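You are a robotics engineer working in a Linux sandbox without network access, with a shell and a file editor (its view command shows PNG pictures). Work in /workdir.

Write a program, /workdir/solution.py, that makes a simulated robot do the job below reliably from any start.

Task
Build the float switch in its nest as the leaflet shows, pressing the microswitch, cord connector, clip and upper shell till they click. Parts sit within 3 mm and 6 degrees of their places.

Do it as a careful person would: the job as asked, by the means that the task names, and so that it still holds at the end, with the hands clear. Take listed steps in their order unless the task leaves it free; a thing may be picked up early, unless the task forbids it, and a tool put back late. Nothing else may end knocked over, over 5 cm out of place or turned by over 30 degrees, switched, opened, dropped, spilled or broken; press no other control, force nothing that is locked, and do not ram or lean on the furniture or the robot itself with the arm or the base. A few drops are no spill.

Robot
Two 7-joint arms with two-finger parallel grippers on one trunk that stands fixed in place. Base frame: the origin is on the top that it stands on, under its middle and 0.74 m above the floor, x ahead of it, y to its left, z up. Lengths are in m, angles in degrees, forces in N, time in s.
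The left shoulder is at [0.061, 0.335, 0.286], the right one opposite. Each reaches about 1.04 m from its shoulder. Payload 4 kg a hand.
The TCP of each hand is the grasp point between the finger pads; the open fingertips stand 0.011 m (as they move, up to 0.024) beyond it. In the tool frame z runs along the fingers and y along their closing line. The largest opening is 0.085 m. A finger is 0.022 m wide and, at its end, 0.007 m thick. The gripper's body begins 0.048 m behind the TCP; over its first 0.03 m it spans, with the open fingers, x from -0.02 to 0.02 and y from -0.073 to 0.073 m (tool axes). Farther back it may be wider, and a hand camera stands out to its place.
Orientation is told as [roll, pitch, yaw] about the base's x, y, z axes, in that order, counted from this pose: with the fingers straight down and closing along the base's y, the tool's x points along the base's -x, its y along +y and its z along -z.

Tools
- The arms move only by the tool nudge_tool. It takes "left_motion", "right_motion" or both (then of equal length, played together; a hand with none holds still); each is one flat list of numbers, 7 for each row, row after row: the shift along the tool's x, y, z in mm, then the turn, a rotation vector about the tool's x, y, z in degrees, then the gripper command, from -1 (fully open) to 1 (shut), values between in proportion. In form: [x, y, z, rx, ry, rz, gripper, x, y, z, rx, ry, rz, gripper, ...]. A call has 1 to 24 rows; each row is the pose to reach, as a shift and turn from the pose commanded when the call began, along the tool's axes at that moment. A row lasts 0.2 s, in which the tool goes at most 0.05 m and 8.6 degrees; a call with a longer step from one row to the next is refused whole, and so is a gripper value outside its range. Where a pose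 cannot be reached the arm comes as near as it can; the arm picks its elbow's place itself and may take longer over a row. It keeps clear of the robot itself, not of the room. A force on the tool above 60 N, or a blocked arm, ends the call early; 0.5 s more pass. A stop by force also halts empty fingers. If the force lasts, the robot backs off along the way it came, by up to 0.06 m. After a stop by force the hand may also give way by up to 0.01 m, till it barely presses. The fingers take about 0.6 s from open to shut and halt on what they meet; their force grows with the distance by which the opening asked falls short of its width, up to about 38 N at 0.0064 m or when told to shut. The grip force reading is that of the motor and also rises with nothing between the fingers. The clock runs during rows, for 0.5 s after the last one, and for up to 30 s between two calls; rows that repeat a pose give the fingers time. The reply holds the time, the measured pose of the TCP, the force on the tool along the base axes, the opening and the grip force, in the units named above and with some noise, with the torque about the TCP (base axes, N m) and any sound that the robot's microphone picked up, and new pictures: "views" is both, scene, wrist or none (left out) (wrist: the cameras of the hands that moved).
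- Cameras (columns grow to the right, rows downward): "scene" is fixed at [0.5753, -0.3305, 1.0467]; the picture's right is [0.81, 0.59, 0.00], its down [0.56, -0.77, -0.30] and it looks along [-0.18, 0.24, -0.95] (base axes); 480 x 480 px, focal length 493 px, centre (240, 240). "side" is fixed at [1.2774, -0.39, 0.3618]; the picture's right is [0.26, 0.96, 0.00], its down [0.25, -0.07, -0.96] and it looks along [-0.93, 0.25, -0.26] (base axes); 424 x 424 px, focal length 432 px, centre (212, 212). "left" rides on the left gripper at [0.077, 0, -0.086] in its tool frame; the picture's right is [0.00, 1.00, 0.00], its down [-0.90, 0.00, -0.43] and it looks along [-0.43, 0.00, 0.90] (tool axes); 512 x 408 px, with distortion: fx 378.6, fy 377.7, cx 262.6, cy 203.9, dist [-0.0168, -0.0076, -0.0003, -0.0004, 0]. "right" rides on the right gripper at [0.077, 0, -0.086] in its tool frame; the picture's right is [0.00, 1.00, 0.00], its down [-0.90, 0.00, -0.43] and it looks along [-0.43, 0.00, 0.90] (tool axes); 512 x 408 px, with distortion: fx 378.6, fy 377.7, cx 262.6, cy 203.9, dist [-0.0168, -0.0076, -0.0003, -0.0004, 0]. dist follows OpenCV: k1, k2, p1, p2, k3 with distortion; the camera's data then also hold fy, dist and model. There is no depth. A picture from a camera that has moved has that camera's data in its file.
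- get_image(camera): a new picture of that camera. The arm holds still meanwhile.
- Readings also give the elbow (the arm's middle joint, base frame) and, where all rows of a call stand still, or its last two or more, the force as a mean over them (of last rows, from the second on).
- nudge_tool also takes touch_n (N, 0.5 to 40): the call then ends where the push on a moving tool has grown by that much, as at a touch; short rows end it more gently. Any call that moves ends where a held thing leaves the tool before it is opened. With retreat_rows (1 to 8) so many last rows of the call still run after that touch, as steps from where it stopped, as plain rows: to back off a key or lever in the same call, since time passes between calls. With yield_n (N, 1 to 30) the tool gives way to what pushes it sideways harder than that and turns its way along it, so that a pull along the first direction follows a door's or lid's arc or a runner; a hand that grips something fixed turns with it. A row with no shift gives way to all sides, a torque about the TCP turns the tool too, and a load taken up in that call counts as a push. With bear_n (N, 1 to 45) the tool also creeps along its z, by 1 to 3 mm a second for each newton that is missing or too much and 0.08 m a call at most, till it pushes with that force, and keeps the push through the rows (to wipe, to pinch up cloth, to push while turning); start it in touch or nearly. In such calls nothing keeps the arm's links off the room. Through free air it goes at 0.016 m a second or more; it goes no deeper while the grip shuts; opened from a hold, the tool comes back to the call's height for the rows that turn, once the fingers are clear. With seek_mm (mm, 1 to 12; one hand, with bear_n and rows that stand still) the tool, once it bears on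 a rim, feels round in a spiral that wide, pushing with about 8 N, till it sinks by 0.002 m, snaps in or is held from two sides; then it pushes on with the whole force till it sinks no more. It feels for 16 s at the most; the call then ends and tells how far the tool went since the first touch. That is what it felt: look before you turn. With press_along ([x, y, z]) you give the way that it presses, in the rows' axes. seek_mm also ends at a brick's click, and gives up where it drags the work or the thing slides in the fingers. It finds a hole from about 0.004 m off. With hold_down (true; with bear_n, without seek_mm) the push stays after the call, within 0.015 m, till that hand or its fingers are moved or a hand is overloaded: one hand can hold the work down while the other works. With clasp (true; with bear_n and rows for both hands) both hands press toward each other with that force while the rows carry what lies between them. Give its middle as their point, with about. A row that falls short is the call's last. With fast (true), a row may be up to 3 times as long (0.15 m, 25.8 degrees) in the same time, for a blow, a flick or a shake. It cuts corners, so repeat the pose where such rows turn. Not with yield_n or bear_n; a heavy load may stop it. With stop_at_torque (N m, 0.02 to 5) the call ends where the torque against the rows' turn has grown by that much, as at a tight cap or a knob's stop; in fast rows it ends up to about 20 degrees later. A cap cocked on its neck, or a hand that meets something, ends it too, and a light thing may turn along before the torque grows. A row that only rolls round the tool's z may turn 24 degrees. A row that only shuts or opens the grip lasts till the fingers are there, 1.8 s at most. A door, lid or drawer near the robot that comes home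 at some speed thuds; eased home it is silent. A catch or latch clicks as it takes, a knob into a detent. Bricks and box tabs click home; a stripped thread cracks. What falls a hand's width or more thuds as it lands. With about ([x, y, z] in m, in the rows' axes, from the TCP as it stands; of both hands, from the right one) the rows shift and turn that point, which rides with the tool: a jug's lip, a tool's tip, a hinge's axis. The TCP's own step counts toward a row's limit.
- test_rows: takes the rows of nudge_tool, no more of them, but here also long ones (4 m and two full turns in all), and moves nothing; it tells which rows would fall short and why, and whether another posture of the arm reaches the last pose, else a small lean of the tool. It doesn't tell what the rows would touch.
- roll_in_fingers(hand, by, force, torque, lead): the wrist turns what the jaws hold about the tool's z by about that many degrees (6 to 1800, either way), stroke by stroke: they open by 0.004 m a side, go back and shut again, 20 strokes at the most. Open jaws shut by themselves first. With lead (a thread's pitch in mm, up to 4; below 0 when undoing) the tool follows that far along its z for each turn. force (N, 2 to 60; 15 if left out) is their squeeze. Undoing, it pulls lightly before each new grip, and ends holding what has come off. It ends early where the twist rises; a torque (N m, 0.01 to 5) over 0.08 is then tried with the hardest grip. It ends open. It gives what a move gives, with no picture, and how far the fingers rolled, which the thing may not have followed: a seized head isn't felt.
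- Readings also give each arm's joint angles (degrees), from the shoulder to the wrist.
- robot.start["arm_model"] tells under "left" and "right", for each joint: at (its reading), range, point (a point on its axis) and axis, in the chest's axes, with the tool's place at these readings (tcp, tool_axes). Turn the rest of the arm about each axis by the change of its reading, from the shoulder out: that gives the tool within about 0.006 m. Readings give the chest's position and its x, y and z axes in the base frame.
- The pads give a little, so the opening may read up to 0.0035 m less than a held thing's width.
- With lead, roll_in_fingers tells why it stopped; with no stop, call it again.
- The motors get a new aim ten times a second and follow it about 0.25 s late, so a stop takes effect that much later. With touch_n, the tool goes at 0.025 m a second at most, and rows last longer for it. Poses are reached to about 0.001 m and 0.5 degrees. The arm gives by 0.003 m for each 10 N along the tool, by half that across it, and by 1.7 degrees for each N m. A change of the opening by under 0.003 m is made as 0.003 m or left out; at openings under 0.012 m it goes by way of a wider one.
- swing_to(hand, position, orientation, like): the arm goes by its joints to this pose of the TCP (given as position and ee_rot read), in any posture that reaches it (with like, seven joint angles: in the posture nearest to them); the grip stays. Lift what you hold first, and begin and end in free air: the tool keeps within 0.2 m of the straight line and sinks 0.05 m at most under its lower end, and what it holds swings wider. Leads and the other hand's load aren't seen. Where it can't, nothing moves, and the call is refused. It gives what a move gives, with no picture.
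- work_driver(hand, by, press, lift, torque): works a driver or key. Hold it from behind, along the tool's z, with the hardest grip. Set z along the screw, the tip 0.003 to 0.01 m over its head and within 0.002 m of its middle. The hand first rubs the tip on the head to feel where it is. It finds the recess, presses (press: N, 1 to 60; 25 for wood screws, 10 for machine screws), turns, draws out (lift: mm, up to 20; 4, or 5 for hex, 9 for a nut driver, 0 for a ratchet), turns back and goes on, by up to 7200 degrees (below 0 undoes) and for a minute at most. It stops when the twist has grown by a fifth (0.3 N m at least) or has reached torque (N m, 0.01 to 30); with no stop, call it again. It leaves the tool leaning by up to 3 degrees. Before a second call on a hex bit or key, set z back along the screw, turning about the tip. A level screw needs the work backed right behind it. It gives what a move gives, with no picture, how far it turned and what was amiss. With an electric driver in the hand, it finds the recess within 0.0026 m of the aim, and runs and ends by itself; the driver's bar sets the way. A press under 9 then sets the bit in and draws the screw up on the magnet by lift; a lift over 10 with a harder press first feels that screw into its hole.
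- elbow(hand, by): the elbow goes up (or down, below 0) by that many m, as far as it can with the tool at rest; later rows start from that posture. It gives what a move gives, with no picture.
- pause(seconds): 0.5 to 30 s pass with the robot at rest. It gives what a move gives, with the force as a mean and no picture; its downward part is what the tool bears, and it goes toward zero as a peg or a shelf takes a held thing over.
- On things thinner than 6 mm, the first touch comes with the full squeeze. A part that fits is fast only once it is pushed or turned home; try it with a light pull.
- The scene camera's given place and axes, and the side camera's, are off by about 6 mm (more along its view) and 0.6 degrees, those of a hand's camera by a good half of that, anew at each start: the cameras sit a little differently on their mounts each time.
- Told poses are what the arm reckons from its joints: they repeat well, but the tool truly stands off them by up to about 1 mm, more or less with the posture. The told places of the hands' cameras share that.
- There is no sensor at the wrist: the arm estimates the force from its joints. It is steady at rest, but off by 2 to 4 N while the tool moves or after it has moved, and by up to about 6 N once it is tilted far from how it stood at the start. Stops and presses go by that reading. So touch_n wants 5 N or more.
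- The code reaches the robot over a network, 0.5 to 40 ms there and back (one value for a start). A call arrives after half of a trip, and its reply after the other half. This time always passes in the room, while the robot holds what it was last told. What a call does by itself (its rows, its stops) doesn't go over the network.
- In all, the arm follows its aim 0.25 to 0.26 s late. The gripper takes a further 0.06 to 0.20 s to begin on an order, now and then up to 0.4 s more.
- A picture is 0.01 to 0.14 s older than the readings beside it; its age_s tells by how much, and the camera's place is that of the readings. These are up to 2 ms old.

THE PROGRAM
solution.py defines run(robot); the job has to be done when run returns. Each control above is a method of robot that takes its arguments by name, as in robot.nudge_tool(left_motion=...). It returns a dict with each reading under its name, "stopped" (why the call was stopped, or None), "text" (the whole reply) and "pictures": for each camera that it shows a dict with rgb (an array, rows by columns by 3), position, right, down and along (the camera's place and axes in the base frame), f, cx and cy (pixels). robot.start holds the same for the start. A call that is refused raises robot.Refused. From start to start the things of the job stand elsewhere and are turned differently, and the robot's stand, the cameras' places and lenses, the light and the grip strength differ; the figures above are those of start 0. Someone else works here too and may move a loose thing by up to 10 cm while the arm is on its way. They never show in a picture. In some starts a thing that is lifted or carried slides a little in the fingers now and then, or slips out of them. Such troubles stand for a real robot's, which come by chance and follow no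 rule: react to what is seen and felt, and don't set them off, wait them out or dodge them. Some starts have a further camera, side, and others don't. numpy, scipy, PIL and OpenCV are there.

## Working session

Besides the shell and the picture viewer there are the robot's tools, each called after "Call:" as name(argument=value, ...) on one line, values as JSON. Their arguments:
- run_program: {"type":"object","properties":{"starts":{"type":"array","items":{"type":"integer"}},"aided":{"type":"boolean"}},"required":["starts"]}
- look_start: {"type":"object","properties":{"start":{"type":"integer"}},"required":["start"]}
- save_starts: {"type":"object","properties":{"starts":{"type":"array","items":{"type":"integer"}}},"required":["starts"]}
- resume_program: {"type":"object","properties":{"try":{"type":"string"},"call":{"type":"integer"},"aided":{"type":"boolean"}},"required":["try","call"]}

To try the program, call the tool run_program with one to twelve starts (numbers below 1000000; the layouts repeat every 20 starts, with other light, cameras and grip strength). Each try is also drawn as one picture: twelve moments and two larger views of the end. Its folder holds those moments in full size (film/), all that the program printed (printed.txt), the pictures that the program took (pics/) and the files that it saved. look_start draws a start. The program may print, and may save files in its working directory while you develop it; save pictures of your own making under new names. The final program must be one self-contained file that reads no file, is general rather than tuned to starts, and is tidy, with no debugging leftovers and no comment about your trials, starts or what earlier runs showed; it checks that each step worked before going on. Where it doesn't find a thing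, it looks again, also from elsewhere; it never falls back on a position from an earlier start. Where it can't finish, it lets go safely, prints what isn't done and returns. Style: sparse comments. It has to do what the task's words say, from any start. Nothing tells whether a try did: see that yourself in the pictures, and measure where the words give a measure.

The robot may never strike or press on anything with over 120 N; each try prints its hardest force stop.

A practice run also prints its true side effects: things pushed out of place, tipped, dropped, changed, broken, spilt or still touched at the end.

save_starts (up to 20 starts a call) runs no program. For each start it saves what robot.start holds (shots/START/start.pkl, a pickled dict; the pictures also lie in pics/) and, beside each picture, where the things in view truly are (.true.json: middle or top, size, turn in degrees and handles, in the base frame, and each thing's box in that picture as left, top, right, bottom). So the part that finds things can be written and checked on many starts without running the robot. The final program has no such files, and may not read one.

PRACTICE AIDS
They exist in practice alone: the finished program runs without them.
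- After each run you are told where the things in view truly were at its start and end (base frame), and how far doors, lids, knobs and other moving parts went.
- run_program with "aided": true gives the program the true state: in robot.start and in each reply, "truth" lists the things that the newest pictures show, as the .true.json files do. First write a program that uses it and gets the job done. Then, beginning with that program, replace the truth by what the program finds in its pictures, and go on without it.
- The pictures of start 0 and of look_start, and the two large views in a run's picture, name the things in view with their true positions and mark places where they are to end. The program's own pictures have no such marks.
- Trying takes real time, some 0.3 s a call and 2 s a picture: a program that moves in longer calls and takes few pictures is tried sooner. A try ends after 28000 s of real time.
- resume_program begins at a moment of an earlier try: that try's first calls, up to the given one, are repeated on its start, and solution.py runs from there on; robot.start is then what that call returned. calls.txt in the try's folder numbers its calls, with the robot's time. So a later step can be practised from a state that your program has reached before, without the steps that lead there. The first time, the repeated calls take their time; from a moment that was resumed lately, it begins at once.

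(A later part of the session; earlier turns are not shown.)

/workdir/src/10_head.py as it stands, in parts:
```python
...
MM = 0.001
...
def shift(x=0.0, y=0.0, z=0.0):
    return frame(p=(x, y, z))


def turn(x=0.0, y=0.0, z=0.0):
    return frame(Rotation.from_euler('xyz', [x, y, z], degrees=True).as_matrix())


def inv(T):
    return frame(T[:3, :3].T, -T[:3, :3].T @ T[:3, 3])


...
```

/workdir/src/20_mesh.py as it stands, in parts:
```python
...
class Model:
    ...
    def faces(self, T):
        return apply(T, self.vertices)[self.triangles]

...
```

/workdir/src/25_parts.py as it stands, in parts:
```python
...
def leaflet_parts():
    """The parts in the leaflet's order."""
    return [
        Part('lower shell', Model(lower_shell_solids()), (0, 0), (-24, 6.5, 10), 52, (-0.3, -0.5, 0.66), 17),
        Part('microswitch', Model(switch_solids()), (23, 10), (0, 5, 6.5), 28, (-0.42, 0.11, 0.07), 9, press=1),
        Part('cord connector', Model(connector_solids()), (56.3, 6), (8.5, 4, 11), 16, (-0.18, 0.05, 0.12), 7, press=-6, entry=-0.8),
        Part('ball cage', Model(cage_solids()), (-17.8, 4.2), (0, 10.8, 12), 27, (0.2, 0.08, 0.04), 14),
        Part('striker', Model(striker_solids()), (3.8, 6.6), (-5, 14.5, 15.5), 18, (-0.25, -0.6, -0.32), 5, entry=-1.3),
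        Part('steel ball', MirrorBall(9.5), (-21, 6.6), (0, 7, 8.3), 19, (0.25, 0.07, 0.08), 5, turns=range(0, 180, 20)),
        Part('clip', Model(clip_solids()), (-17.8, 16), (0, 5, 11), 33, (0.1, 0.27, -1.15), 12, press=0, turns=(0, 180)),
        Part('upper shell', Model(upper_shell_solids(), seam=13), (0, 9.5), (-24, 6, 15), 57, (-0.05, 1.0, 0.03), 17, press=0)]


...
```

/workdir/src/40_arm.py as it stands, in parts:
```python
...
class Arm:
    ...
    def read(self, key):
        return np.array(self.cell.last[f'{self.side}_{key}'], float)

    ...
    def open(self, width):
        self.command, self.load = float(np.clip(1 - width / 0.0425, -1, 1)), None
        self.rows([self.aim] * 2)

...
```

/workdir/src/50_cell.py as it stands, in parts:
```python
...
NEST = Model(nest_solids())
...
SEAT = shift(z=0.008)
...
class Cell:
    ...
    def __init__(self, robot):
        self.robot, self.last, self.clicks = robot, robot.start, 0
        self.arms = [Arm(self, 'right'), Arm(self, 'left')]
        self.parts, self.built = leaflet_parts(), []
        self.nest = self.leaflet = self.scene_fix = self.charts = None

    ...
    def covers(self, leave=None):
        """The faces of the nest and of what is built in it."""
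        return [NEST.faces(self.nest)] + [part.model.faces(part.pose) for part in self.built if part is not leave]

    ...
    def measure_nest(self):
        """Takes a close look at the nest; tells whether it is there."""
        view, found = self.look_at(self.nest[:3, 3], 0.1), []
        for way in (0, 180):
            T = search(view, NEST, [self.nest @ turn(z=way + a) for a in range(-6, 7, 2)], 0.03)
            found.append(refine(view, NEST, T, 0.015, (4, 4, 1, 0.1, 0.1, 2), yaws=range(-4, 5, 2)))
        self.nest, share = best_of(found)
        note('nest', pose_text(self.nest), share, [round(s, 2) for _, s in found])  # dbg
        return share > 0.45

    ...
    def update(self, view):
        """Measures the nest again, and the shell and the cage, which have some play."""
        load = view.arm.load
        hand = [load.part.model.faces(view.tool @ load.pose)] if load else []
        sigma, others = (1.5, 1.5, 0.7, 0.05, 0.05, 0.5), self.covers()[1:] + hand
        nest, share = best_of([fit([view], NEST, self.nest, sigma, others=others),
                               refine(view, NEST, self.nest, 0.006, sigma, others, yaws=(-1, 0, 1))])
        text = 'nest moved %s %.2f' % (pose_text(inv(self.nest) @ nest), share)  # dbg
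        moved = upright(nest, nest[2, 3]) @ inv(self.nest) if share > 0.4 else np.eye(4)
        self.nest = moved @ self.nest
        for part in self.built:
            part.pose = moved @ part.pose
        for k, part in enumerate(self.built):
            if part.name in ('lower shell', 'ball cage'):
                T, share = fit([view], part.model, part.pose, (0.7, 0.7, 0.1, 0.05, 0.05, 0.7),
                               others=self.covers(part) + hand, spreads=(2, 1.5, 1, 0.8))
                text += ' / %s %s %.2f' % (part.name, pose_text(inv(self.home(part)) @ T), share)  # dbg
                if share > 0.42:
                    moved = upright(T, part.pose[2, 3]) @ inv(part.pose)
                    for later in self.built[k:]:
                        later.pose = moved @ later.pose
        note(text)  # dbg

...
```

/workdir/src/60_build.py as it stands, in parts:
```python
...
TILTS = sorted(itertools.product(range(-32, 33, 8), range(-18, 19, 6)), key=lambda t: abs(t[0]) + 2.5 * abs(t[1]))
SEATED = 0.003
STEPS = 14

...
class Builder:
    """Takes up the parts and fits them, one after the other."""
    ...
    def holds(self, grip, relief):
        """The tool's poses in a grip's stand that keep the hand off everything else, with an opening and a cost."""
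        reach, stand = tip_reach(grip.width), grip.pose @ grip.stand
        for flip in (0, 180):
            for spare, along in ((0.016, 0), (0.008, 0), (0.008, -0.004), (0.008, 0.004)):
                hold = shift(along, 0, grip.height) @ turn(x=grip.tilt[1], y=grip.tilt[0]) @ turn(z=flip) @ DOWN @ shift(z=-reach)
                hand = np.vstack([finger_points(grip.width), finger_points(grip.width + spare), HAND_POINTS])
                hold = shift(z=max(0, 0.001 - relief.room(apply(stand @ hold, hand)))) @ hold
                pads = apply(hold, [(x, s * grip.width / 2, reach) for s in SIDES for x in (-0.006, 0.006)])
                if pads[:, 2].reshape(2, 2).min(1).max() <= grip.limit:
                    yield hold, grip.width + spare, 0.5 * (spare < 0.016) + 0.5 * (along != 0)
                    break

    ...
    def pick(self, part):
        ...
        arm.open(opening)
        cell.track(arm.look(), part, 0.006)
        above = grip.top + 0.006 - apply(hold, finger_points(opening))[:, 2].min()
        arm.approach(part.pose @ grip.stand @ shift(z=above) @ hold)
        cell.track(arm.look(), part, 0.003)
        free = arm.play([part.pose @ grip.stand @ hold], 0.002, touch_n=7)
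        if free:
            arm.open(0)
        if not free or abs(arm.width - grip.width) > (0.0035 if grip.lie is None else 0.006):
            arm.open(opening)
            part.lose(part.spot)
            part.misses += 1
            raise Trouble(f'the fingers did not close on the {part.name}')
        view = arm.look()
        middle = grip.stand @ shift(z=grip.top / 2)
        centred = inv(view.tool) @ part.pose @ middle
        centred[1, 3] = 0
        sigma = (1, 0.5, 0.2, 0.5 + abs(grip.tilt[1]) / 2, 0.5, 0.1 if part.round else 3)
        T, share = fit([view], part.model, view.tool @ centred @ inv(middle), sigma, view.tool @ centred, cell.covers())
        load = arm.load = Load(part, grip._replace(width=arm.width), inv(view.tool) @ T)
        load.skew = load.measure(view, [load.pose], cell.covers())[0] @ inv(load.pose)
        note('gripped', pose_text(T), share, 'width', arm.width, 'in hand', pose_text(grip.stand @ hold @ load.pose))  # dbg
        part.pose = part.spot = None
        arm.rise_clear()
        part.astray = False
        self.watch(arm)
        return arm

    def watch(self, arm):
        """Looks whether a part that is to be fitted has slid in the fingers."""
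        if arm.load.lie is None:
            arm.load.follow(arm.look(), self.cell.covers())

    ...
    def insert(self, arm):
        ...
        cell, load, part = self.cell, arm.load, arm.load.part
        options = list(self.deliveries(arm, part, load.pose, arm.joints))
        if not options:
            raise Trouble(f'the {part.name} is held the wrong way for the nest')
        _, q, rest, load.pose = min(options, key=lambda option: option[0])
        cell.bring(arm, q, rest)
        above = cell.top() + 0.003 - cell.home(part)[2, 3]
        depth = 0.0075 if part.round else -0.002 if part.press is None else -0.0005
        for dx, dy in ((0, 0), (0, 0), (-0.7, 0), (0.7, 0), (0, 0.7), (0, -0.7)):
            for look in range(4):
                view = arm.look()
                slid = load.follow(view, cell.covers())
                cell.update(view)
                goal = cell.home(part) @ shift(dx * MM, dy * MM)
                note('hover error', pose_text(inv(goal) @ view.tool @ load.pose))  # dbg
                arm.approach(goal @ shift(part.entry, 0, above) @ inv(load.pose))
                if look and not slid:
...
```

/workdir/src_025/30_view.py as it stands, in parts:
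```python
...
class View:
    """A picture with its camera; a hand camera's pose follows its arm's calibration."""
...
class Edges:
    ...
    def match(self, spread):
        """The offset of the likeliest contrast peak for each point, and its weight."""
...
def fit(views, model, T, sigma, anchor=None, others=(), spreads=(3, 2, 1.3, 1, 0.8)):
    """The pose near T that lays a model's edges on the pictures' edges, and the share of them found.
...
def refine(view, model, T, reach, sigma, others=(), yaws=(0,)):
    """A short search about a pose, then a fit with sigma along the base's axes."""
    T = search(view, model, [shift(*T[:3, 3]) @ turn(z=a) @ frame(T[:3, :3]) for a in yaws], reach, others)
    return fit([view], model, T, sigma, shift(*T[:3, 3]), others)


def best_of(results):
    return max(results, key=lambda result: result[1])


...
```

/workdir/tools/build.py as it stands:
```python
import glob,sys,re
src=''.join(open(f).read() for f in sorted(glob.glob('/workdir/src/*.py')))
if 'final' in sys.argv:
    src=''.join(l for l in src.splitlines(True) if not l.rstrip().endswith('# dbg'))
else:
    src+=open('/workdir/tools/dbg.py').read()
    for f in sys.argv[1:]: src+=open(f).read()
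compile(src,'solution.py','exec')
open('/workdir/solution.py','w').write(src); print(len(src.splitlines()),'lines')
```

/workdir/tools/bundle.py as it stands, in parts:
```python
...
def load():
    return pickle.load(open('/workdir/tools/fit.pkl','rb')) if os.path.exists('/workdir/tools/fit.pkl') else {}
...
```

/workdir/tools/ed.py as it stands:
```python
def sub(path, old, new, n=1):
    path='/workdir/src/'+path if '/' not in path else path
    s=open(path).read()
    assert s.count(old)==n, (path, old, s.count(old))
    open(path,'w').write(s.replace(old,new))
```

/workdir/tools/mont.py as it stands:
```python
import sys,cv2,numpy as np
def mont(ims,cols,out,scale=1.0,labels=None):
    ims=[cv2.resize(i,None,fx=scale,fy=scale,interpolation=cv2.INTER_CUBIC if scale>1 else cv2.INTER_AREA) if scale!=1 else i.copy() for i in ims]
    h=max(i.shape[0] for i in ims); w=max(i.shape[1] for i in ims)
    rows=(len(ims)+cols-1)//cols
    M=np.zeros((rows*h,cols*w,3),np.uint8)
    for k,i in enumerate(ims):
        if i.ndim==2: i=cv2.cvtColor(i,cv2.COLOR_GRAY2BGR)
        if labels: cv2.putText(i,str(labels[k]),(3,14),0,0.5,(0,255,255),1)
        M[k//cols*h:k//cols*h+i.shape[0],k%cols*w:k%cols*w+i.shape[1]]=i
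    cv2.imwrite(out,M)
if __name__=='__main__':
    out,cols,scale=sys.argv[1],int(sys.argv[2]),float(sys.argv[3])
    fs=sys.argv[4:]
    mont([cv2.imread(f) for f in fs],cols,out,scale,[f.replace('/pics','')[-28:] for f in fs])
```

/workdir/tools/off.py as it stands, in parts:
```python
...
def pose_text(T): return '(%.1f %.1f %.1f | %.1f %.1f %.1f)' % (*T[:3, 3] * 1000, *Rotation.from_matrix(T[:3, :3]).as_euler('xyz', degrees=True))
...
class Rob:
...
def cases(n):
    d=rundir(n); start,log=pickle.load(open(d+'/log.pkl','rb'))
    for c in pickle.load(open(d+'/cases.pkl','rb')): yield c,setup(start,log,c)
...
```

```bash
cd /workdir; cat > tools/t_upd.py <<'E'
exec(open('/workdir/tools/off.py').read())
import re
start,log=pickle.load(open('runs/028_start27/log.pkl','rb'))
c=pickle.load(open('runs/028_start27/cases.pkl','rb'))
L=open('runs/028_start27/notes.txt').read().splitlines()
nest=shift(.3005,-.0549,-.0006)@turn(z=-90); ref=nest.copy()
k=0
for l in L:
    m=re.match(r'nest moved \((\S+) (\S+) (\S+) \| \S+ \S+ (\S+)\) (\S+)',l)
    if m:
        x,y,z,a,s=map(float,m.groups())
        if s>0.4: nest=nest@shift(x*MM,y*MM,z*MM)@turn(z=a)
        k+=1
        if k>26: print(pose_text(inv(ref)@nest),s,end='; ')
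print()
r=Rob(); r.start=start; r.log=[]; b=Builder(r); cell=b.cell; cell.nest=ref
for p in cell.parts[:7]: p.pose=ref@SEAT@p.place; cell.built.append(p)
mounts={x['side']:x['mount'] for x in c}
up=cell.parts[7]
for i in (443,451,485,487,491,598,621,623,626):
    side=log[i][1]['camera']; arm=next(a for a in cell.arms if a.side==side); arm.mount=mounts[side]
    cell.last=next(o for _,_,o in log[i::-1] if 'left_width' in o)
    v=View(log[i][2]['pictures'][side],arm)
    t=next(t for t in log[i][2]['truth'] if t['name']=='upper shell')
    hand=[up.model.faces(shift(*t['centre'])@turn(z=t['yaw'])@shift(*-up.model.middle))] if i>460 else []
    sigma, others = (1.5, 1.5, 0.7, 0.05, 0.05, 0.5), cell.covers()[1:] + hand
    T,s=fit([v],NEST,ref,sigma,others=others); T2,s2=refine(v,NEST,ref,0.006,sigma,others,yaws=(-1,0,1))
    print(i,side,pose_text(inv(ref)@T),round(s,2),pose_text(inv(ref)@T2),round(s2,2))
E
python3 tools/t_upd.py
```

```text
(-0.4 -0.6 0.2 | 0.0 0.0 0.2) 0.97; (-0.3 -0.6 0.1 | 0.0 0.0 0.2) 0.94; (-0.3 -0.5 0.1 | 0.0 0.0 0.2) 0.95; (-0.1 -0.6 0.1 | 0.0 0.0 0.2) 0.92; (-0.4 -0.7 0.1 | 0.0 0.0 0.2) 0.94; (-0.4 -0.7 -0.2 | 0.0 0.0 0.2) 0.92; (-0.2 -0.5 0.1 | 0.0 0.0 0.2) 0.92; (-0.4 -0.5 -0.0 | 0.0 0.0 0.2) 0.9; (-0.3 -0.6 -0.0 | 0.0 0.0 0.2) 0.91; (-0.2 -0.7 -0.1 | 0.0 0.0 0.2) 0.9; (-2.6 -1.0 1.0 | 0.0 0.0 0.3) 0.98; (-1.5 -1.3 1.2 | 0.0 0.0 0.3) 0.98; (-1.5 -1.1 1.1 | 0.0 0.0 0.3) 0.98; (-1.6 -1.5 1.2 | 0.0 0.0 0.3) 0.98; (-1.6 -1.1 1.0 | 0.0 0.0 0.3) 0.97; (-1.7 -1.3 0.9 | 0.0 0.0 0.3) 0.96; (-1.7 -1.3 0.7 | 0.0 0.0 0.3) 0.97; (-1.6 -1.1 0.7 | 0.0 0.0 0.3) 0.96; (-1.9 -1.2 0.3 | 0.0 0.0 0.3) 0.95; (-1.7 -1.0 0.2 | 0.0 0.0 0.3) 0.97; (-1.9 -1.2 -0.4 | 0.0 0.0 0.3) 0.97; (-2.6 -1.3 -1.4 | 0.0 0.0 0.3) 0.97; (1.5 0.4 -1.5 | 0.0 0.0 0.3) 0.47; (3.7 2.3 -1.7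 | 0.0 0.0 0.3) 0.42; (3.7 2.3 -1.7 | 0.0 0.0 0.3) 0.21; (3.7 2.3 -1.7 | 0.0 0.0 0.3) 0.22; (3.7 2.3 -1.7 | 0.0 0.0 0.3) 0.21; (3.7 2.3 -1.7 | 0.0 0.0 0.3) 0.24; (3.7 2.3 -1.7 | 0.0 0.0 0.3) 0.25; (3.7 2.3 -1.7 | 0.0 0.0 0.3) 0.22; (3.7 2.3 -1.7 | 0.0 0.0 0.3) 0.21; (3.7 2.3 -1.7 | 0.0 0.0 0.3) 0.25; (3.7 2.3 -1.7 | 0.0 0.0 0.3) 0.21; (3.7 2.3 -1.7 | 0.0 0.0 0.3) 0.26; (3.7 2.3 -1.7 | 0.0 0.0 0.3) 0.2; (3.7 2.3 -1.7 | 0.0 0.0 0.3) 0.2; (3.7 2.3 -1.7 | 0.0 0.0 0.3) 0.19; (3.7 2.3 -1.7 | 0.0 0.0 0.3) 0.23; (3.7 2.3 -1.7 | 0.0 0.0 0.3) 0.2; (3.7 2.3 -1.7 | 0.0 0.0 0.3) 0.21; (3.7 2.3 -1.7 | 0.0 0.0 0.3) 0.2; (3.7 2.3 -1.7 | 0.0 0.0 0.3) 0.21; (3.7 2.3 -1.7 | 0.0 0.0 0.3) 0.21; (3.7 2.3 -1.7 | 0.0 0.0 0.3) 0.22; (3.7 2.3 -1.7 | 0.0 0.0 0.3) 0.2; (3.7 2.3 -1.7 | 0.0 0.0 0.3) 0.23; 
443 left (-1.7 -0.8 0.9 | 0.0 -0.0 0.1) 0.73 (-2.1 -0.9 1.0 | 0.0 -0.0 0.1) 0.8
451 left (-1.9 -0.8 1.0 | 0.0 -0.0 0.1) 0.83 (-2.0 -0.8 1.1 | 0.0 -0.0 0.1) 0.84
485 right (-0.3 -0.4 0.3 | 0.0 -0.0 -0.0) 0.84 (-0.3 -0.4 0.3 | 0.0 -0.0 -0.0) 0.85
487 right (-0.5 -0.1 0.0 | -0.0 -0.0 -0.0) 0.89 (-0.6 -0.1 0.0 | 0.0 -0.0 -0.0) 0.89
491 right (-0.5 -0.1 -0.1 | 0.0 -0.0 -0.0) 0.85 (-0.5 -0.1 -0.1 | 0.0 -0.0 -0.0) 0.84
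598 left (-0.3 -0.6 -0.0 | -0.0 -0.0 0.1) 0.46 (-2.1 -1.1 0.9 | 0.0 -0.0 0.1) 0.94
621 left (-1.2 -0.7 1.1 | -0.0 0.0 0.1) 0.62 (-2.0 -0.8 1.0 | 0.0 0.0 0.1) 0.74
623 left (-1.0 -0.7 1.0 | -0.0 0.0 0.1) 0.47 (-2.4 -0.7 1.0 | 0.0 -0.0 0.1) 0.79
626 left (-0.6 -0.7 0.8 | -0.0 0.0 0.1) 0.42 (-2.3 -0.7 0.9 | 0.0 -0.0 0.1) 0.76
```

```bash
cd /workdir; python3 - <<'E'
exec(open('tools/ed.py').read())
sub('50_cell.py','''        nest, share = best_of([fit([view], NEST, self.nest, sigma, others=others),
                               refine(view, NEST, self.nest, 0.006, sigma, others, yaws=(-1, 0, 1))])
''','''        near = fit([view], NEST, self.nest, sigma, others=others)
        afresh = refine(view, NEST, self.surveyed, 0.006, sigma, others, yaws=(-1, 0, 1))
        nest, share = afresh if afresh[1] > near[1] + 0.03 else near
''')
sub('50_cell.py',"if share > 0.4 else np.eye(4)","if share > 0.45 else np.eye(4)")
sub('50_cell.py',"        self.nest = self.leaflet = self.scene_fix = self.charts = None","        self.nest = self.surveyed = self.leaflet = self.scene_fix = self.charts = None")
sub('50_cell.py',"        self.nest, share = best_of(found)\n","        self.nest, share = best_of(found)\n        self.surveyed = self.nest\n")
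sub('25_parts.py',"(-0.05, 1.0, 0.03), 17, press=0)]","(-0.05, 1.0, 0.03), 17, press=0, entry=0.6)]")
sub('60_build.py',"SEATED = 0.003\n","SEATED = 0.0035\n")
sub('60_build.py',"((0, 0), (0, 0), (-0.7, 0), (0.7, 0), (0, 0.7), (0, -0.7))","((0, 0), (0, 0), (0.7, 0), (-0.7, 0), (0, 0.7), (0, -0.7), (1.4, 0), (-1.4, 0))")
E
python3 - <<'E'
import pickle,numpy as np,re
for run in ('028_start28','028_start26','028_start25'):
    start,log=pickle.load(open('/workdir/runs/%s/log.pkl'%run,'rb'))
    for n in re.findall(r'did not close on the microswitch \S+ (\d+)',open('/workdir/runs/%s/notes.txt'%run).read()):
        n=int(n); print(run,n)
        for i in range(n-3,n):
            k,a,o=log[i]; s='left' if 'left_motion' in a or a.get('camera')=='left' else 'right'
            if k=='nudge_tool': m=np.array(a[s+'_motion']).reshape(-1,7); print('   ',len(m),m[-1].round(1),o['stopped'] and o['stopped'][:40],np.round(o[s+'_position'],4),o[s+'_width'],o[s+'_contact_force'])
E
```

```text
028_start28 118
    9 [ 9.6 -0.1 10.4 -0.1 -0.4 -0.   0.1] None [ 0.2089 -0.1364  0.0272] 0.0379 [-2.4, 2.1, 0.7]
    2 [0. 0. 0. 0. 0. 0. 1.] None [ 0.2089 -0.1364  0.0271] 0.0161 [-2.3, 2.1, 0.8]
    2 [0.  0.  0.  0.  0.  0.  0.1] None [ 0.2089 -0.1364  0.0271] 0.0389 [-2.6, 2.2, 0.8]
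028_start28 131
    8 [ 6.2  0.1 11.6  0.   0.1  0.2  0.1] None [ 0.2075 -0.1421  0.0289] 0.0389 [-3.4, 1.6, 0.5]
    2 [0. 0. 0. 0. 0. 0. 1.] None [ 0.2075 -0.1419  0.0292] 0.0163 [-3.2, 2.1, 1.7]
    2 [0.  0.  0.  0.  0.  0.  0.1] None [ 0.2077 -0.1419  0.0284] 0.0389 [-3.3, 1.4, 0.2]
028_start28 145
    8 [ 7.3  0.2 10.3 -0.4  0.  -0.2  0.1] None [ 0.2069 -0.142   0.0285] 0.0396 [-0.3, -0.2, 0.2]
    2 [0. 0. 0. 0. 0. 0. 1.] None [ 0.2069 -0.142   0.0286] 0.0163 [-0.3, 0.0, 0.2]
    2 [0.  0.  0.  0.  0.  0.  0.1] None [ 0.2069 -0.142   0.0285] 0.0389 [-0.3, 0.2, -0.1]
028_start28 164
    9 [ 8.6 -0.  11.2 -0.4 -0.  -0.3  0.1] None [ 0.208  -0.1422  0.0278] 0.0389 [0.5, 1.1, 0.2]
    2 [0. 0. 0. 0. 0. 0. 1.] None [ 0.2081 -0.1421  0.0281] 0.0161 [0.4, 1.1, 0.9]
    2 [0.  0.  0.  0.  0.  0.  0.1] None [ 0.2081 -0.1421  0.028 ] 0.0384 [0.0, 0.9, -0.2]
028_start26 101
    9 [-12.9   0.3   9.2  -0.3   0.1  -0.7   0.1] None [0.3487 0.1765 0.0242] 0.0384 [-1.0, -3.1, -0.2]
    2 [0. 0. 0. 0. 0. 0. 1.] None [0.3488 0.1765 0.0244] 0.0161 [-0.9, -3.2, 0.3]
    2 [0.  0.  0.  0.  0.  0.  0.1] None [0.3488 0.1765 0.0243] 0.0387 [-1.1, -3.2, -0.4]
028_start26 139
    8 [10.   0.3  9.6 -0.2 -0.2  0.1  0.1] None [0.3715 0.0828 0.027 ] 0.0381 [-0.7, -1.2, 2.2]
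    2 [0. 0. 0. 0. 0. 0. 1.] None [0.3723 0.0831 0.0272] 0.0161 [-0.6, -1.3, 2.6]
    2 [0.  0.  0.  0.  0.  0.  0.1] None [0.3723 0.0831 0.0272] 0.0387 [-0.7, -1.3, 2.3]
028_start25 111
    9 [ 9.6 -0.  10.3 -0.3 -0.4  0.1  0.1] None [ 0.2671 -0.0466  0.0269] 0.04 [3.7, 1.9, 0.5]
    2 [0. 0. 0. 0. 0. 0. 1.] None [ 0.267  -0.0467  0.027 ] 0.0164 [3.2, 1.4, 1.3]
    2 [0.  0.  0.  0.  0.  0.  0.1] None [ 0.267  -0.0466  0.0269] 0.0387 [3.1, 2.0, 0.6]
```

```bash
cd /workdir; python3 - <<'E'
exec(open('tools/ed.py').read())
sub('60_build.py',"(0.0035 if grip.lie is None else 0.006)","(0.0035 if grip.lie is None else 0.0075)")
sub('60_build.py',"        for flip in (0, 180):\n            for spare","        for flip in (0, 180):\n            # From over its narrow end, a shell hides the nest from the camera.\n            blind = flip and grip.width > 0.05\n            for spare")
sub('60_build.py',"0.5 * (spare < 0.016) + 0.5 * (along != 0)\n","0.5 * (spare < 0.016) + 0.5 * (along != 0) + 3 * blind\n")
sub('60_build.py',"        part.astray = False\n        self.watch(arm)\n","        part.astray, part.misses = False, part.misses * (grip.lie is None)\n        self.watch(arm)\n")
E
python3 tools/rep.py 28 28 60 | grep -v "start27\|start28" | awk '/028_start25/{f=1} /upper shell : TROUBLE TEST/{n++} n<2' | grep -v "^    lower shell" | cut -c1-200 | head -90
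```

```text
## 028_start25 DONE snaps 4 ['END sim time 1333.4 calls 736 real 1033']
     : [nudge_tool t=2.2] left hand out of reach, approached as far as the arm can: row 3 (row 3: joint 6 at its end (1 is at the shoulder); short by 0.008 m and 0.0 degrees)
     : NOTE resync (0.0 -0.3 7.5 | 0.1 -0.1 0.0)
    microswitch : TROUBLE TEST DROP of the microswitch 109.1 78
    microswitch : astray microswitch score 11.505 share 0.714 [289.3  27.5   5.2] yaw 103.615 lean 179.872 TRUE c(290.0 25.0 5.0) yaw 104.0 tilt 180 z [0.0, 0.011]
    microswitch : grasp (0, 0) False left width 0.028 lie 179.872
    microswitch : set down at (277.4 -35.4 10.3 | 180.0 -0.1 -45.0)
    microswitch : astray microswitch score 11.253 share 0.67 [277.8 -35.8   5.1] yaw -45.28 lean 0.135 TRUE c(276.0 -34.0 5.0) yaw -45.0 tilt 180 z [0.0, 0.011]
    microswitch : grasp (42, 0) False left width 0.022 lie 90.135
    microswitch : TROUBLE the fingers did not close on the microswitch 177.3 111
    microswitch : astray microswitch score 10.931 share 0.615 [278.6 -34.2   5.4] yaw -46.921 lean 0.129 TRUE c(277.0 -33.0 5.0) yaw -47.0 tilt 180 z [0.0, 0.011]
    microswitch : grasp (36, 0) False left width 0.022 lie 90.132
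    microswitch : set down at (297.8 -128.9 13.9 | 90.1 -0.0 45.1)
    microswitch : astray microswitch score 7.705 share 0.579 [ 302.4 -132.9   14. ] yaw -134.805 lean 89.998 TRUE c(302.0 -133.0 14.0) yaw 45.0 tilt 90 z [0.0, 0.028]
    microswitch : grasp (48, 0) False right width 0.022 lie 0.0
    microswitch : set down at (302.6 -155.4 0.0 | 0.0 0.0 -135.0)
    microswitch : astray microswitch score 13.455 share 0.741 [ 304.2 -154.1    4.3] yaw 43.679 lean 179.871 TRUE c(302.0 -157.0 5.0) yaw 44.0 tilt 0 z [0.0, 0.011]
    cord connector : TROUBLE TEST DROP of the cord connector 392.8 229
    cord connector : astray cord connector score 7.754 share 0.502 [ 519.1 -333.5    7.5] yaw -126.055 lean 90.004 TRUE c(518.0 -335.0 8.0) yaw -126.0 tilt 90 z [0.0, 0.016]
    cord connector : grasp (42, 0) False left width 0.029 lie 0.0
    cord connector : set down at (445.5 -300.5 0.0 | 0.0 0.0 45.0)
    cord connector : astray cord connector score 9.314 share 0.574 [ 447.9 -299.8    7.8] yaw 44.503 lean 179.996 TRUE c(446.0 -301.0 8.0) yaw 45.0 tilt 0 z [0.0, 0.016]
    cord connector : down (-0.6 0.5 8.8 | -0.1 0.0 0.2) [-0.2  0.2  2.2] proud 8.785
    cord connector : down (-0.7 0.5 8.5 | -0.1 0.0 0.1) [ 0.6 -0.7  2.9] proud 8.544
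    ball cage : grasp (0, 0) False right width 0.027 lie 0.0
    ball cage : set down at (446.0 -276.0 0.0 | 0.0 0.0 -45.0)
    ball cage : astray ball cage score 19.261 share 0.691 [ 446.6 -275.9    7.3] yaw -45.227 lean 0.011 TRUE c(446.0 -277.0 8.0) yaw -45.0 tilt 0 z [0.0, 0.016]
    ball cage : grasp (0, 0) False right width 0.027 lie 0.0
    ball cage : set down at (422.0 -252.0 0.0 | 0.0 0.0 -45.0)
    ball cage : astray ball cage score 19.191 share 0.7 [ 422.7 -251.8    7.6] yaw -45.048 lean 0.003 TRUE c(421.0 -253.0 8.0) yaw -45.0 tilt 0 z [0.0, 0.016]
    ball cage : TROUBLE TEST DROP of the ball cage 633.9 357
    ball cage : astray ball cage score 18.297 share 0.652 [ 432.3 -249.7    8.3] yaw -138.556 lean 0.012 TRUE c(432.0 -250.0 8.0) yaw -139.0 tilt 0 z [0.0, 0.016]
    ball cage : [swing_to t=660.2] stopped (left hand): the held thing left the tool; the commanded pose is now the measured one
    ball cage : NOTE resync (-96.4 122.9 -23.8 | 0.1 -0.0 100.2)
    ball cage : TROUBLE the ball cage slipped out of the fingers 660.2 374
    ball cage : astray ball cage score 19.663 share 0.633 [ 424.6 -262.3    7.9] yaw -165.566 lean 0.031 TRUE c(425.0 -262.0 8.0) yaw -166.0 tilt 0 z [0.0, 0.016]
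    striker : grasp (8, 0) False left width 0.018 lie 0.0
    striker : set down at (181.8 -203.8 -0.2 | 0.0 0.0 -45.0)
    striker : astray striker score 11.5 share 0.8 [ 182.  -204.2    9.7] yaw -44.996 lean 179.995 TRUE c(182.0 -204.0 10.0) yaw -45.0 tilt 0 z [0.0, 0.02]
    striker : TROUBLE TEST DROP of the striker 769.8 432
    striker : astray striker score 9.855 share 0.671 [  77.  -153.4    7.4] yaw -159.588 lean 90.001 TRUE c(77.0 -153.0 8.0) yaw -103.0 tilt 90 z [0.0, 0.016]
    striker : grasp (48, 0) False left width 0.018 lie 0.0
    striker : set down at (157.8 -180.2 -0.2 | 0.0 0.0 45.0)
    striker : astray striker score 10.735 share 0.73 [ 158.2 -180.4    9.8] yaw 45.043 lean 179.997 TRUE c(158.0 -180.0 10.0) yaw 45.0 tilt 0 z [0.0, 0.02]
    striker : SLID (1.3 -0.1 -0.2 | -0.0 -2.9 -0.1) kept 0.399 free 0.569 px 3.298 TRUE c(5.4 0.6 16.7) yaw -0 tilt 0 z [0.015, 0.035]
    steel ball : grasp (-8, 0) False left width 0.019 lie 0.0
    steel ball : set down at (182.0 -204.0 -0.0 | 0.0 0.0 -45.0)
    steel ball : astray steel ball score 5.163 share 0.481 [ 182.  -203.7    9.4] yaw 5.024 lean 0.002 TRUE c(182.0 -204.0 10.0) yaw 163.0 tilt 0 z [0.0, 0.019]
    steel ball : [nudge_tool t=939.0] heard: thud
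    steel ball : TROUBLE TEST DROP of the steel ball 940.2 517
    steel ball : astray steel ball score 5.685 share 0.519 [ 182.1 -203.8    9.5] yaw 6.422 lean 0.002 TRUE c(182.0 -204.0 10.0) yaw 163.0 tilt 4 z [-0.001, 0.02]
    clip : TROUBLE TEST DROP of the clip 996.0 558
    clip : astray clip score 18.18 share 0.598 [ 371.  -156.     7.5] yaw -93.297 lean 179.995 TRUE c(372.0 -141.0 73.0) yaw 108.0 tilt 44 z [0.046, 0.1]
    clip : grasp (48, 0) False left width 0.052 lie 90.004
    clip : set down at (392.3 -222.3 16.7 | 90.0 0.0 45.0)
    clip : astray clip score 16.015 share 0.599 [ 399.9 -227.4   15.7] yaw -134.838 lean 89.991 TRUE c(399.0 -229.0 17.0) yaw 45.0 tilt 90 z [0.0, 0.033]
    clip : grasp (42, 0) False right width 0.052 lie 0.0
    clip : set down at (398.0 -228.0 0.0 | -0.0 0.0 -135.0)
    clip : astray clip score 20.756 share 0.801 [ 400.5 -230.     7.8] yaw -134.918 lean 0.021 TRUE c(399.0 -231.0 8.0) yaw 45.0 tilt 0 z [0.0, 0.016]
## 028_start26 DONE snaps 4 ['END sim time 1089.5 calls 596 real 858']
    microswitch : TROUBLE TEST DROP of the microswitch 109.8 73
    microswitch : astray microswitch score 8.443 share 0.467 [350.3 198.4   5.4] yaw -6.537 lean 175.039 TRUE c(348.0 199.0 5.0) yaw -7.0 tilt 180 z [0.0, 0.011]
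    microswitch : grasp (54, 0) False right width 0.023 lie 95.192
    microswitch : TROUBLE the fingers did not close on the microswitch 166.6 101
    microswitch : astray microswitch score 12.337 share 0.691 [351.3 199.3   4.5] yaw -5.617 lean 179.867 TRUE c(348.0 199.0 5.0) yaw -5.0 tilt 180 z [0.0, 0.011]
    microswitch : grasp (16, -6) False right width 0.028 lie 179.867
    microswitch : set down at (370.7 102.2 10.3 | 180.0 -0.1 0.0)
    microswitch : astray microswitch score 12.723 share 0.717 [371.3 102.5   4.5] yaw 0.617 lean 0.133 TRUE c(369.0 101.0 5.0) yaw 1.0 tilt 180 z [0.0, 0.011]
    microswitch : grasp (42, 0) False right width 0.022 lie 90.132
    microswitch : TROUBLE the fingers did not close on the microswitch 259.0 139
    microswitch : astray microswitch score 14.996 share 0.795 [372.6 101.8   5.8] yaw -0.791 lean 179.868 TRUE c(370.0 102.0 5.0) yaw -1.0 tilt 180 z [0.0, 0.011]
    microswitch : grasp (36, 0) False left width 0.022 lie 90.137
    microswitch : set down at (414.4 53.4 13.9 | 90.1 -0.0 90.1)
    microswitch : astray microswitch score 11.83 share 0.73 [420.5  56.   14. ] yaw 89.608 lean 90.002 TRUE c(420.0 54.0 14.0) yaw 91.0 tilt 90 z [0.0, 0.028]
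    microswitch : grasp (42, 0) False right width 0.022 lie 0.0
    microswitch : set down at (467.5 53.4 0.0 | 0.0 0.0 90.0)
    microswitch : astray microswitch score 12.509 share 0.733 [469.6  57.2   4.6] yaw 89.754 lean 179.87 TRUE c(469.0 54.0 5.0) yaw 91.0 tilt 0 z [0.0, 0.011]
    cord connector : TROUBLE TEST DROP of the cord connector 486.4 254
    cord connector : astray cord connector score 2.962 share 0.25 [638.9 -95.1  10.3] yaw -111.606 lean 135.001 TRUE c(635.0 7.0 8.0) yaw 171.0 tilt 0 z [0.0, 0.016]
    cord connector : astray cord connector score 10.697 share 0.635 [634.9   7.1   8.5] yaw 170.975 lean 0.003 TRUE c(635.0 7.0 8.0) yaw 171.0 tilt 0 z [0.0, 0.016]
    ball cage : TROUBLE TEST DROP of the ball cage 600.3 313
    ball cage : astray ball cage score 20.812 share 0.734 [351.  -36.    8.6] yaw -140.88 lean 0.013 TRUE c(351.0 -36.0 8.0) yaw -141.0 tilt 0 z [0.0, 0.016]
    striker : TROUBLE TEST DROP of the striker 672.2 355
    striker : astray striker score 11.018 share 0.8 [ 252.7 -199.7    6.3] yaw 138.798 lean 90.002 TRUE c(252.0 -200.0 7.0) yaw 139.0 tilt 90 z [-0.005, 0.019]
    striker : grasp (18, 0) False left width 0.019 lie 12.0
    striker : set down at (297.3 -185.6 1.2 | -10.4 6.1 -59.8)
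    striker : astray striker score 12.757 share 0.843 [ 294.6 -184.     9.8] yaw -79.81 lean 0.008 TRUE c(295.0 -184.0 10.0) yaw -79.0 tilt 0 z [0.0, 0.02]
    steel ball : TROUBLE TEST DROP of the steel ball 776.7 419
    steel ball : astray steel ball score 7.484 share 0.64 [610.9  67.2   9.4] yaw 6.35 lean 0.004 TRUE c(611.0 67.0 10.0) yaw -113.0 tilt 19 z [-0.004, 0.023]
    clip : TROUBLE TEST DROP of the clip 834.2 462
```

```bash
cd /workdir; grep "^grasp" runs/020_start5/notes.txt | cut -c1-80; python3 - <<'E'
import pickle,numpy as np,glob
for run in ('020_start5','028_start25','021_start15','022_start18'):
    start,log=pickle.load(open('/workdir/runs/%s/log.pkl'%run,'rb'))
    print(run,[np.round(start['arm_model'][s]['point'][0],3) for s in ('left','right')],start['chest position'],[round(min(abs(o[s+'_joint angles'][5]) for k,a,o in log if s+'_joint angles' in o)) for s in ('left','right')])
E
cat > tools/x1.py <<'E'
MODE = 'nest'
E
python3 tools/build.py tools/x_drop.py tools/x1.py
```

```text
grasp (0, 0) True [('left', 1.9), ('left', 2.8)]
grasp (0, 0) True [('right', 1.34), ('left', 2.75), ('right', 1.62), ('left', 0.
grasp (0, 0) True [('right', 1.79), ('right', 0.91)]
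grasp (0, 0) False [('right', 0.4), ('right', 0.5)]
grasp (0, 0) True [('left', 1.09), ('left', 0.52)]
grasp (0, 0) True [('left', 3.14)]
grasp (-8, 0) False [('left', 1.62)]
grasp (0, 0) True [('left', 2.31), ('left', 3.16), ('left', 3.32), ('left', 4.28
grasp (0, 0) True [('left', 0.73), ('left', 2.12)]
grasp (0, 0) False [('right', 0.92), ('right', 0.02)]
grasp (0, 0) True [('left', 1.42), ('left', 0.52)]
grasp (0, 0) True [('left', 1.48), ('left', 0.09)]
020_start5 [array([ 0.06 ,  0.33 , -0.128]), array([ 0.06 , -0.33 , -0.128])] [0.0002, 0.0, 0.2858] [36, 14]
028_start25 [array([ 0.06 ,  0.33 , -0.128]), array([ 0.06 , -0.33 , -0.128])] [0.0, -0.0001, 0.2857] [14, 14]
021_start15 [array([ 0.06 ,  0.33 , -0.128]), array([ 0.06 , -0.33 , -0.128])] [-0.0001, 0.0002, 0.2858] [23, 7]
022_start18 [array([ 0.06 ,  0.33 , -0.128]), array([ 0.06 , -0.33 , -0.128])] [0.0002, 0.0001, 0.286] [12, 7]
1926 lines
```

Call:
run_program(starts=[29,30,31,32], aided=true)

```text
start 29: the program ran to its end; ended at 5202 s after 2019 calls; force stops 0; side effects: none; picture: runs/029_start29/film.png
truly, at the start (base frame, m): lower shell middle [0.504, -0.241, 0.009], turned 126.0 degrees; ball cage middle [0.555, 0.078, 0.008], turned -6.0 degrees; striker middle [0.375, -0.085, 0.01], turned -69.0 degrees; steel ball middle [0.677, 0.06, 0.01], turned 129.0 degrees; microswitch middle [0.31, -0.132, 0.005], turned 109.0 degrees; cord connector middle [0.44, 0.091, 0.008], turned -137.0 degrees; cage clip middle [0.348, 0.07, 0.008], turned -179.0 degrees; upper shell middle [0.745, -0.131, 0.014], turned -144.0 degrees; leaflet middle [0.419, 0.281, 0.133], turned -3.0 degrees
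truly, at the end (base frame, m): lower shell middle [0.502, -0.05, 0.017], turned 1.0 degrees; ball cage middle [0.485, -0.051, 0.02], turned 1.0 degrees; striker middle [0.491, -0.052, 0.022], turned -89.0 degrees; steel ball middle [0.677, 0.06, 0.01], turned 129.0 degrees; microswitch middle [0.525, -0.05, 0.023], turned 0.0 degrees; cord connector middle [0.56, -0.049, 0.022], turned 1.0 degrees; cage clip middle [0.348, 0.07, 0.008], turned -179.0 degrees; upper shell middle [0.745, -0.131, 0.014], turned -144.0 degrees
Trouble: TEST DROP of the lower shell
Trouble: TEST DROP of the microswitch
Trouble: the microswitch is nowhere to be seen
Trouble: the microswitch is no longer there
Trouble: the fingers did not close on the microswitch
Trouble: the microswitch is nowhere to be seen
Trouble: the fingers did not close on the microswitch
Trouble: the microswitch is nowhere to be seen
Trouble: the microswitch is no longer there
Trouble: TEST DROP of the cord connector
TROUBLE no click cord connector
Trouble: TEST DROP of the ball cage
Trouble: TEST DROP of the striker
Trouble: the striker is nowhere to be seen
Trouble: the striker is no longer there
Trouble: the striker is nowhere to be seen
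Trouble: the striker is nowhere to be seen
Trouble: the striker is nowhere to be seen
Trouble: the striker is nowhere to be seen
Trouble: the striker is nowhere to be seen
Trouble: the striker is nowhere to be seen
Trouble: the striker is nowhere to be seen
Trouble: the striker is no longer there
Trouble: stopped in row 2 (right hand): the held thing left the tool; the commanded pose is now the measured one
Trouble: the striker is nowhere to be seen
Trouble: the striker is nowhere to be seen
Not done: striker, steel ball, clip, upper shell
END sim time 5202.5 calls 2018 real 4788

start 30: the program ran to its end; ended at 2284 s after 1348 calls; force stops 0; side effects: none; picture: runs/029_start30/film.png
truly, at the start (base frame, m): lower shell middle [0.419, -0.272, 0.009], turned 52.0 degrees; ball cage middle [0.341, -0.119, 0.008], turned -131.0 degrees; striker middle [0.573, -0.243, 0.01], turned -49.0 degrees; steel ball middle [0.362, -0.034, 0.01], turned 143.0 degrees; microswitch middle [0.347, 0.017, 0.005], turned -108.0 degrees; cord connector middle [0.508, 0.103, 0.008], turned -127.0 degrees; cage clip middle [0.571, 0.132, 0.008], turned -149.0 degrees; upper shell middle [0.646, 0.026, 0.014], turned -164.0 degrees; leaflet middle [0.495, 0.281, 0.133], turned 2.0 degrees
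truly, at the end (base frame, m): lower shell middle [0.452, -0.05, 0.017], turned 1.0 degrees; ball cage middle [0.435, -0.05, 0.02], turned 1.0 degrees; striker middle [0.457, -0.05, 0.025], turned 2.0 degrees; steel ball middle [-0.07, 0.419, 0.01], turned -27.0 degrees; microswitch middle [0.474, -0.05, 0.023], turned 1.0 degrees; cord connector middle [0.51, -0.049, 0.022], turned 0.0 degrees; cage clip middle [0.571, 0.132, 0.008], turned -149.0 degrees; upper shell middle [0.646, 0.026, 0.014], turned -164.0 degrees
Trouble: the lower shell slipped out of the fingers
Trouble: the lower shell slipped out of the fingers
Trouble: TEST DROP of the microswitch
Trouble: TEST DROP of the cord connector
Trouble: TEST DROP of the ball cage
Trouble: TEST DROP of the striker
Trouble: TEST DROP of the steel ball
Trouble: the steel ball is nowhere to be seen
Trouble: no hand can get at the steel ball
Trouble: the steel ball is nowhere to be seen
Trouble: the fingers did not close on the steel ball
Trouble: the fingers did not close on the steel ball
Trouble: the steel ball is nowhere to be seen
Trouble: the steel ball is nowhere to be seen
Trouble: the steel ball is nowhere to be seen
Trouble: the fingers did not close on the steel ball
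Trouble: the fingers did not close on the steel ball
Trouble: the fingers did not close on the steel ball
Trouble: the fingers did not close on the steel ball
Trouble: the steel ball is no longer there
Not done: steel ball, clip, upper shell
END sim time 2284.4 calls 1347 real 1653

start 31: the program ran to its end; ended at 1462 s after 758 calls; force stops 0; side effects: none; picture: runs/029_start31/film.png
truly, at the start (base frame, m): lower shell middle [0.148, -0.037, 0.009], turned 17.0 degrees; ball cage middle [0.41, -0.188, 0.008], turned -98.0 degrees; striker middle [0.365, 0.165, 0.01], turned -84.0 degrees; steel ball middle [0.426, 0.037, 0.01], turned -87.0 degrees; microswitch middle [0.488, 0.064, 0.005], turned -58.0 degrees; cord connector middle [0.64, -0.213, 0.008], turned 23.0 degrees; cage clip middle [0.298, -0.176, 0.008], turned 52.0 degrees; upper shell middle [0.638, -0.002, 0.014], turned 47.0 degrees; leaflet middle [0.393, 0.312, 0.133], turned -6.0 degrees
truly, at the end (base frame, m): lower shell middle [0.402, -0.05, 0.017], turned 0.0 degrees; ball cage middle [0.385, -0.051, 0.02], turned 0.0 degrees; striker middle [0.407, -0.05, 0.025], turned 0.0 degrees; steel ball middle [0.382, -0.051, 0.024], turned 114.0 degrees; microswitch middle [0.425, -0.05, 0.023], turned 0.0 degrees; cord connector middle [0.46, -0.05, 0.022], turned 0.0 degrees; cage clip middle [0.385, -0.051, 0.032], turned -179.0 degrees; upper shell middle [0.402, -0.05, 0.032], turned 0.0 degrees
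Trouble: the lower shell is no longer there
Trouble: TEST DROP of the lower shell
Trouble: TEST DROP of the microswitch
Trouble: TEST DROP of the cord connector
TROUBLE no click cord connector
Trouble: TEST DROP of the ball cage
Trouble: TEST DROP of the striker
Trouble: TEST DROP of the steel ball
Trouble: TEST DROP of the clip
Trouble: TEST DROP of the upper shell
Trouble: the upper shell slipped out of the fingers
The float switch is built.
END sim time 1462.4 calls 758 real 1226

start 32: the program ran to its end; ended at 1616 s after 776 calls; force stops 0; side effects: none; picture: runs/029_start32/film.png
truly, at the start (base frame, m): lower shell middle [0.138, -0.203, 0.009], turned -117.0 degrees; ball cage middle [0.45, -0.228, 0.008], turned -19.0 degrees; striker middle [0.379, 0.117, 0.01], turned -3.0 degrees; steel ball middle [0.262, -0.474, 0.01], turned 11.0 degrees; microswitch middle [0.317, 0.034, 0.005], turned 127.0 degrees; cord connector middle [0.345, -0.281, 0.008], turned 117.0 degrees; cage clip middle [0.213, 0.026, 0.008], turned 60.0 degrees; upper shell middle [0.416, -0.097, 0.014], turned 70.0 degrees; leaflet middle [0.653, -0.168, 0.133], turned -72.0 degrees
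truly, at the end (base frame, m): lower shell middle [0.3, -0.152, 0.017], turned -90.0 degrees; ball cage middle [0.3, -0.135, 0.02], turned -89.0 degrees; steel ball middle [0.3, -0.129, 0.024], turned 133.0 degrees; microswitch middle [0.3, -0.174, 0.023], turned -90.0 degrees; cord connector middle [0.301, -0.21, 0.022], turned -90.0 degrees; cage clip middle [0.3, -0.135, 0.032], turned -89.0 degrees; upper shell middle [0.3, -0.152, 0.032], turned -90.0 degrees
Trouble: TEST DROP of the lower shell
Trouble: TEST DROP of the microswitch
Trouble: TEST DROP of the cord connector
TROUBLE no click cord connector
Trouble: TEST DROP of the ball cage
Trouble: TEST DROP of the striker
Trouble: the striker is no longer there
Trouble: the striker is no longer there
Trouble: the striker is no longer there
Trouble: TEST DROP of the steel ball
Trouble: TEST DROP of the clip
Trouble: TEST DROP of the upper shell
Trouble: the left hand met something on its way
Trouble: the upper shell is no longer there
The float switch is built.
END sim time 1616.0 calls 771 real 1399
```

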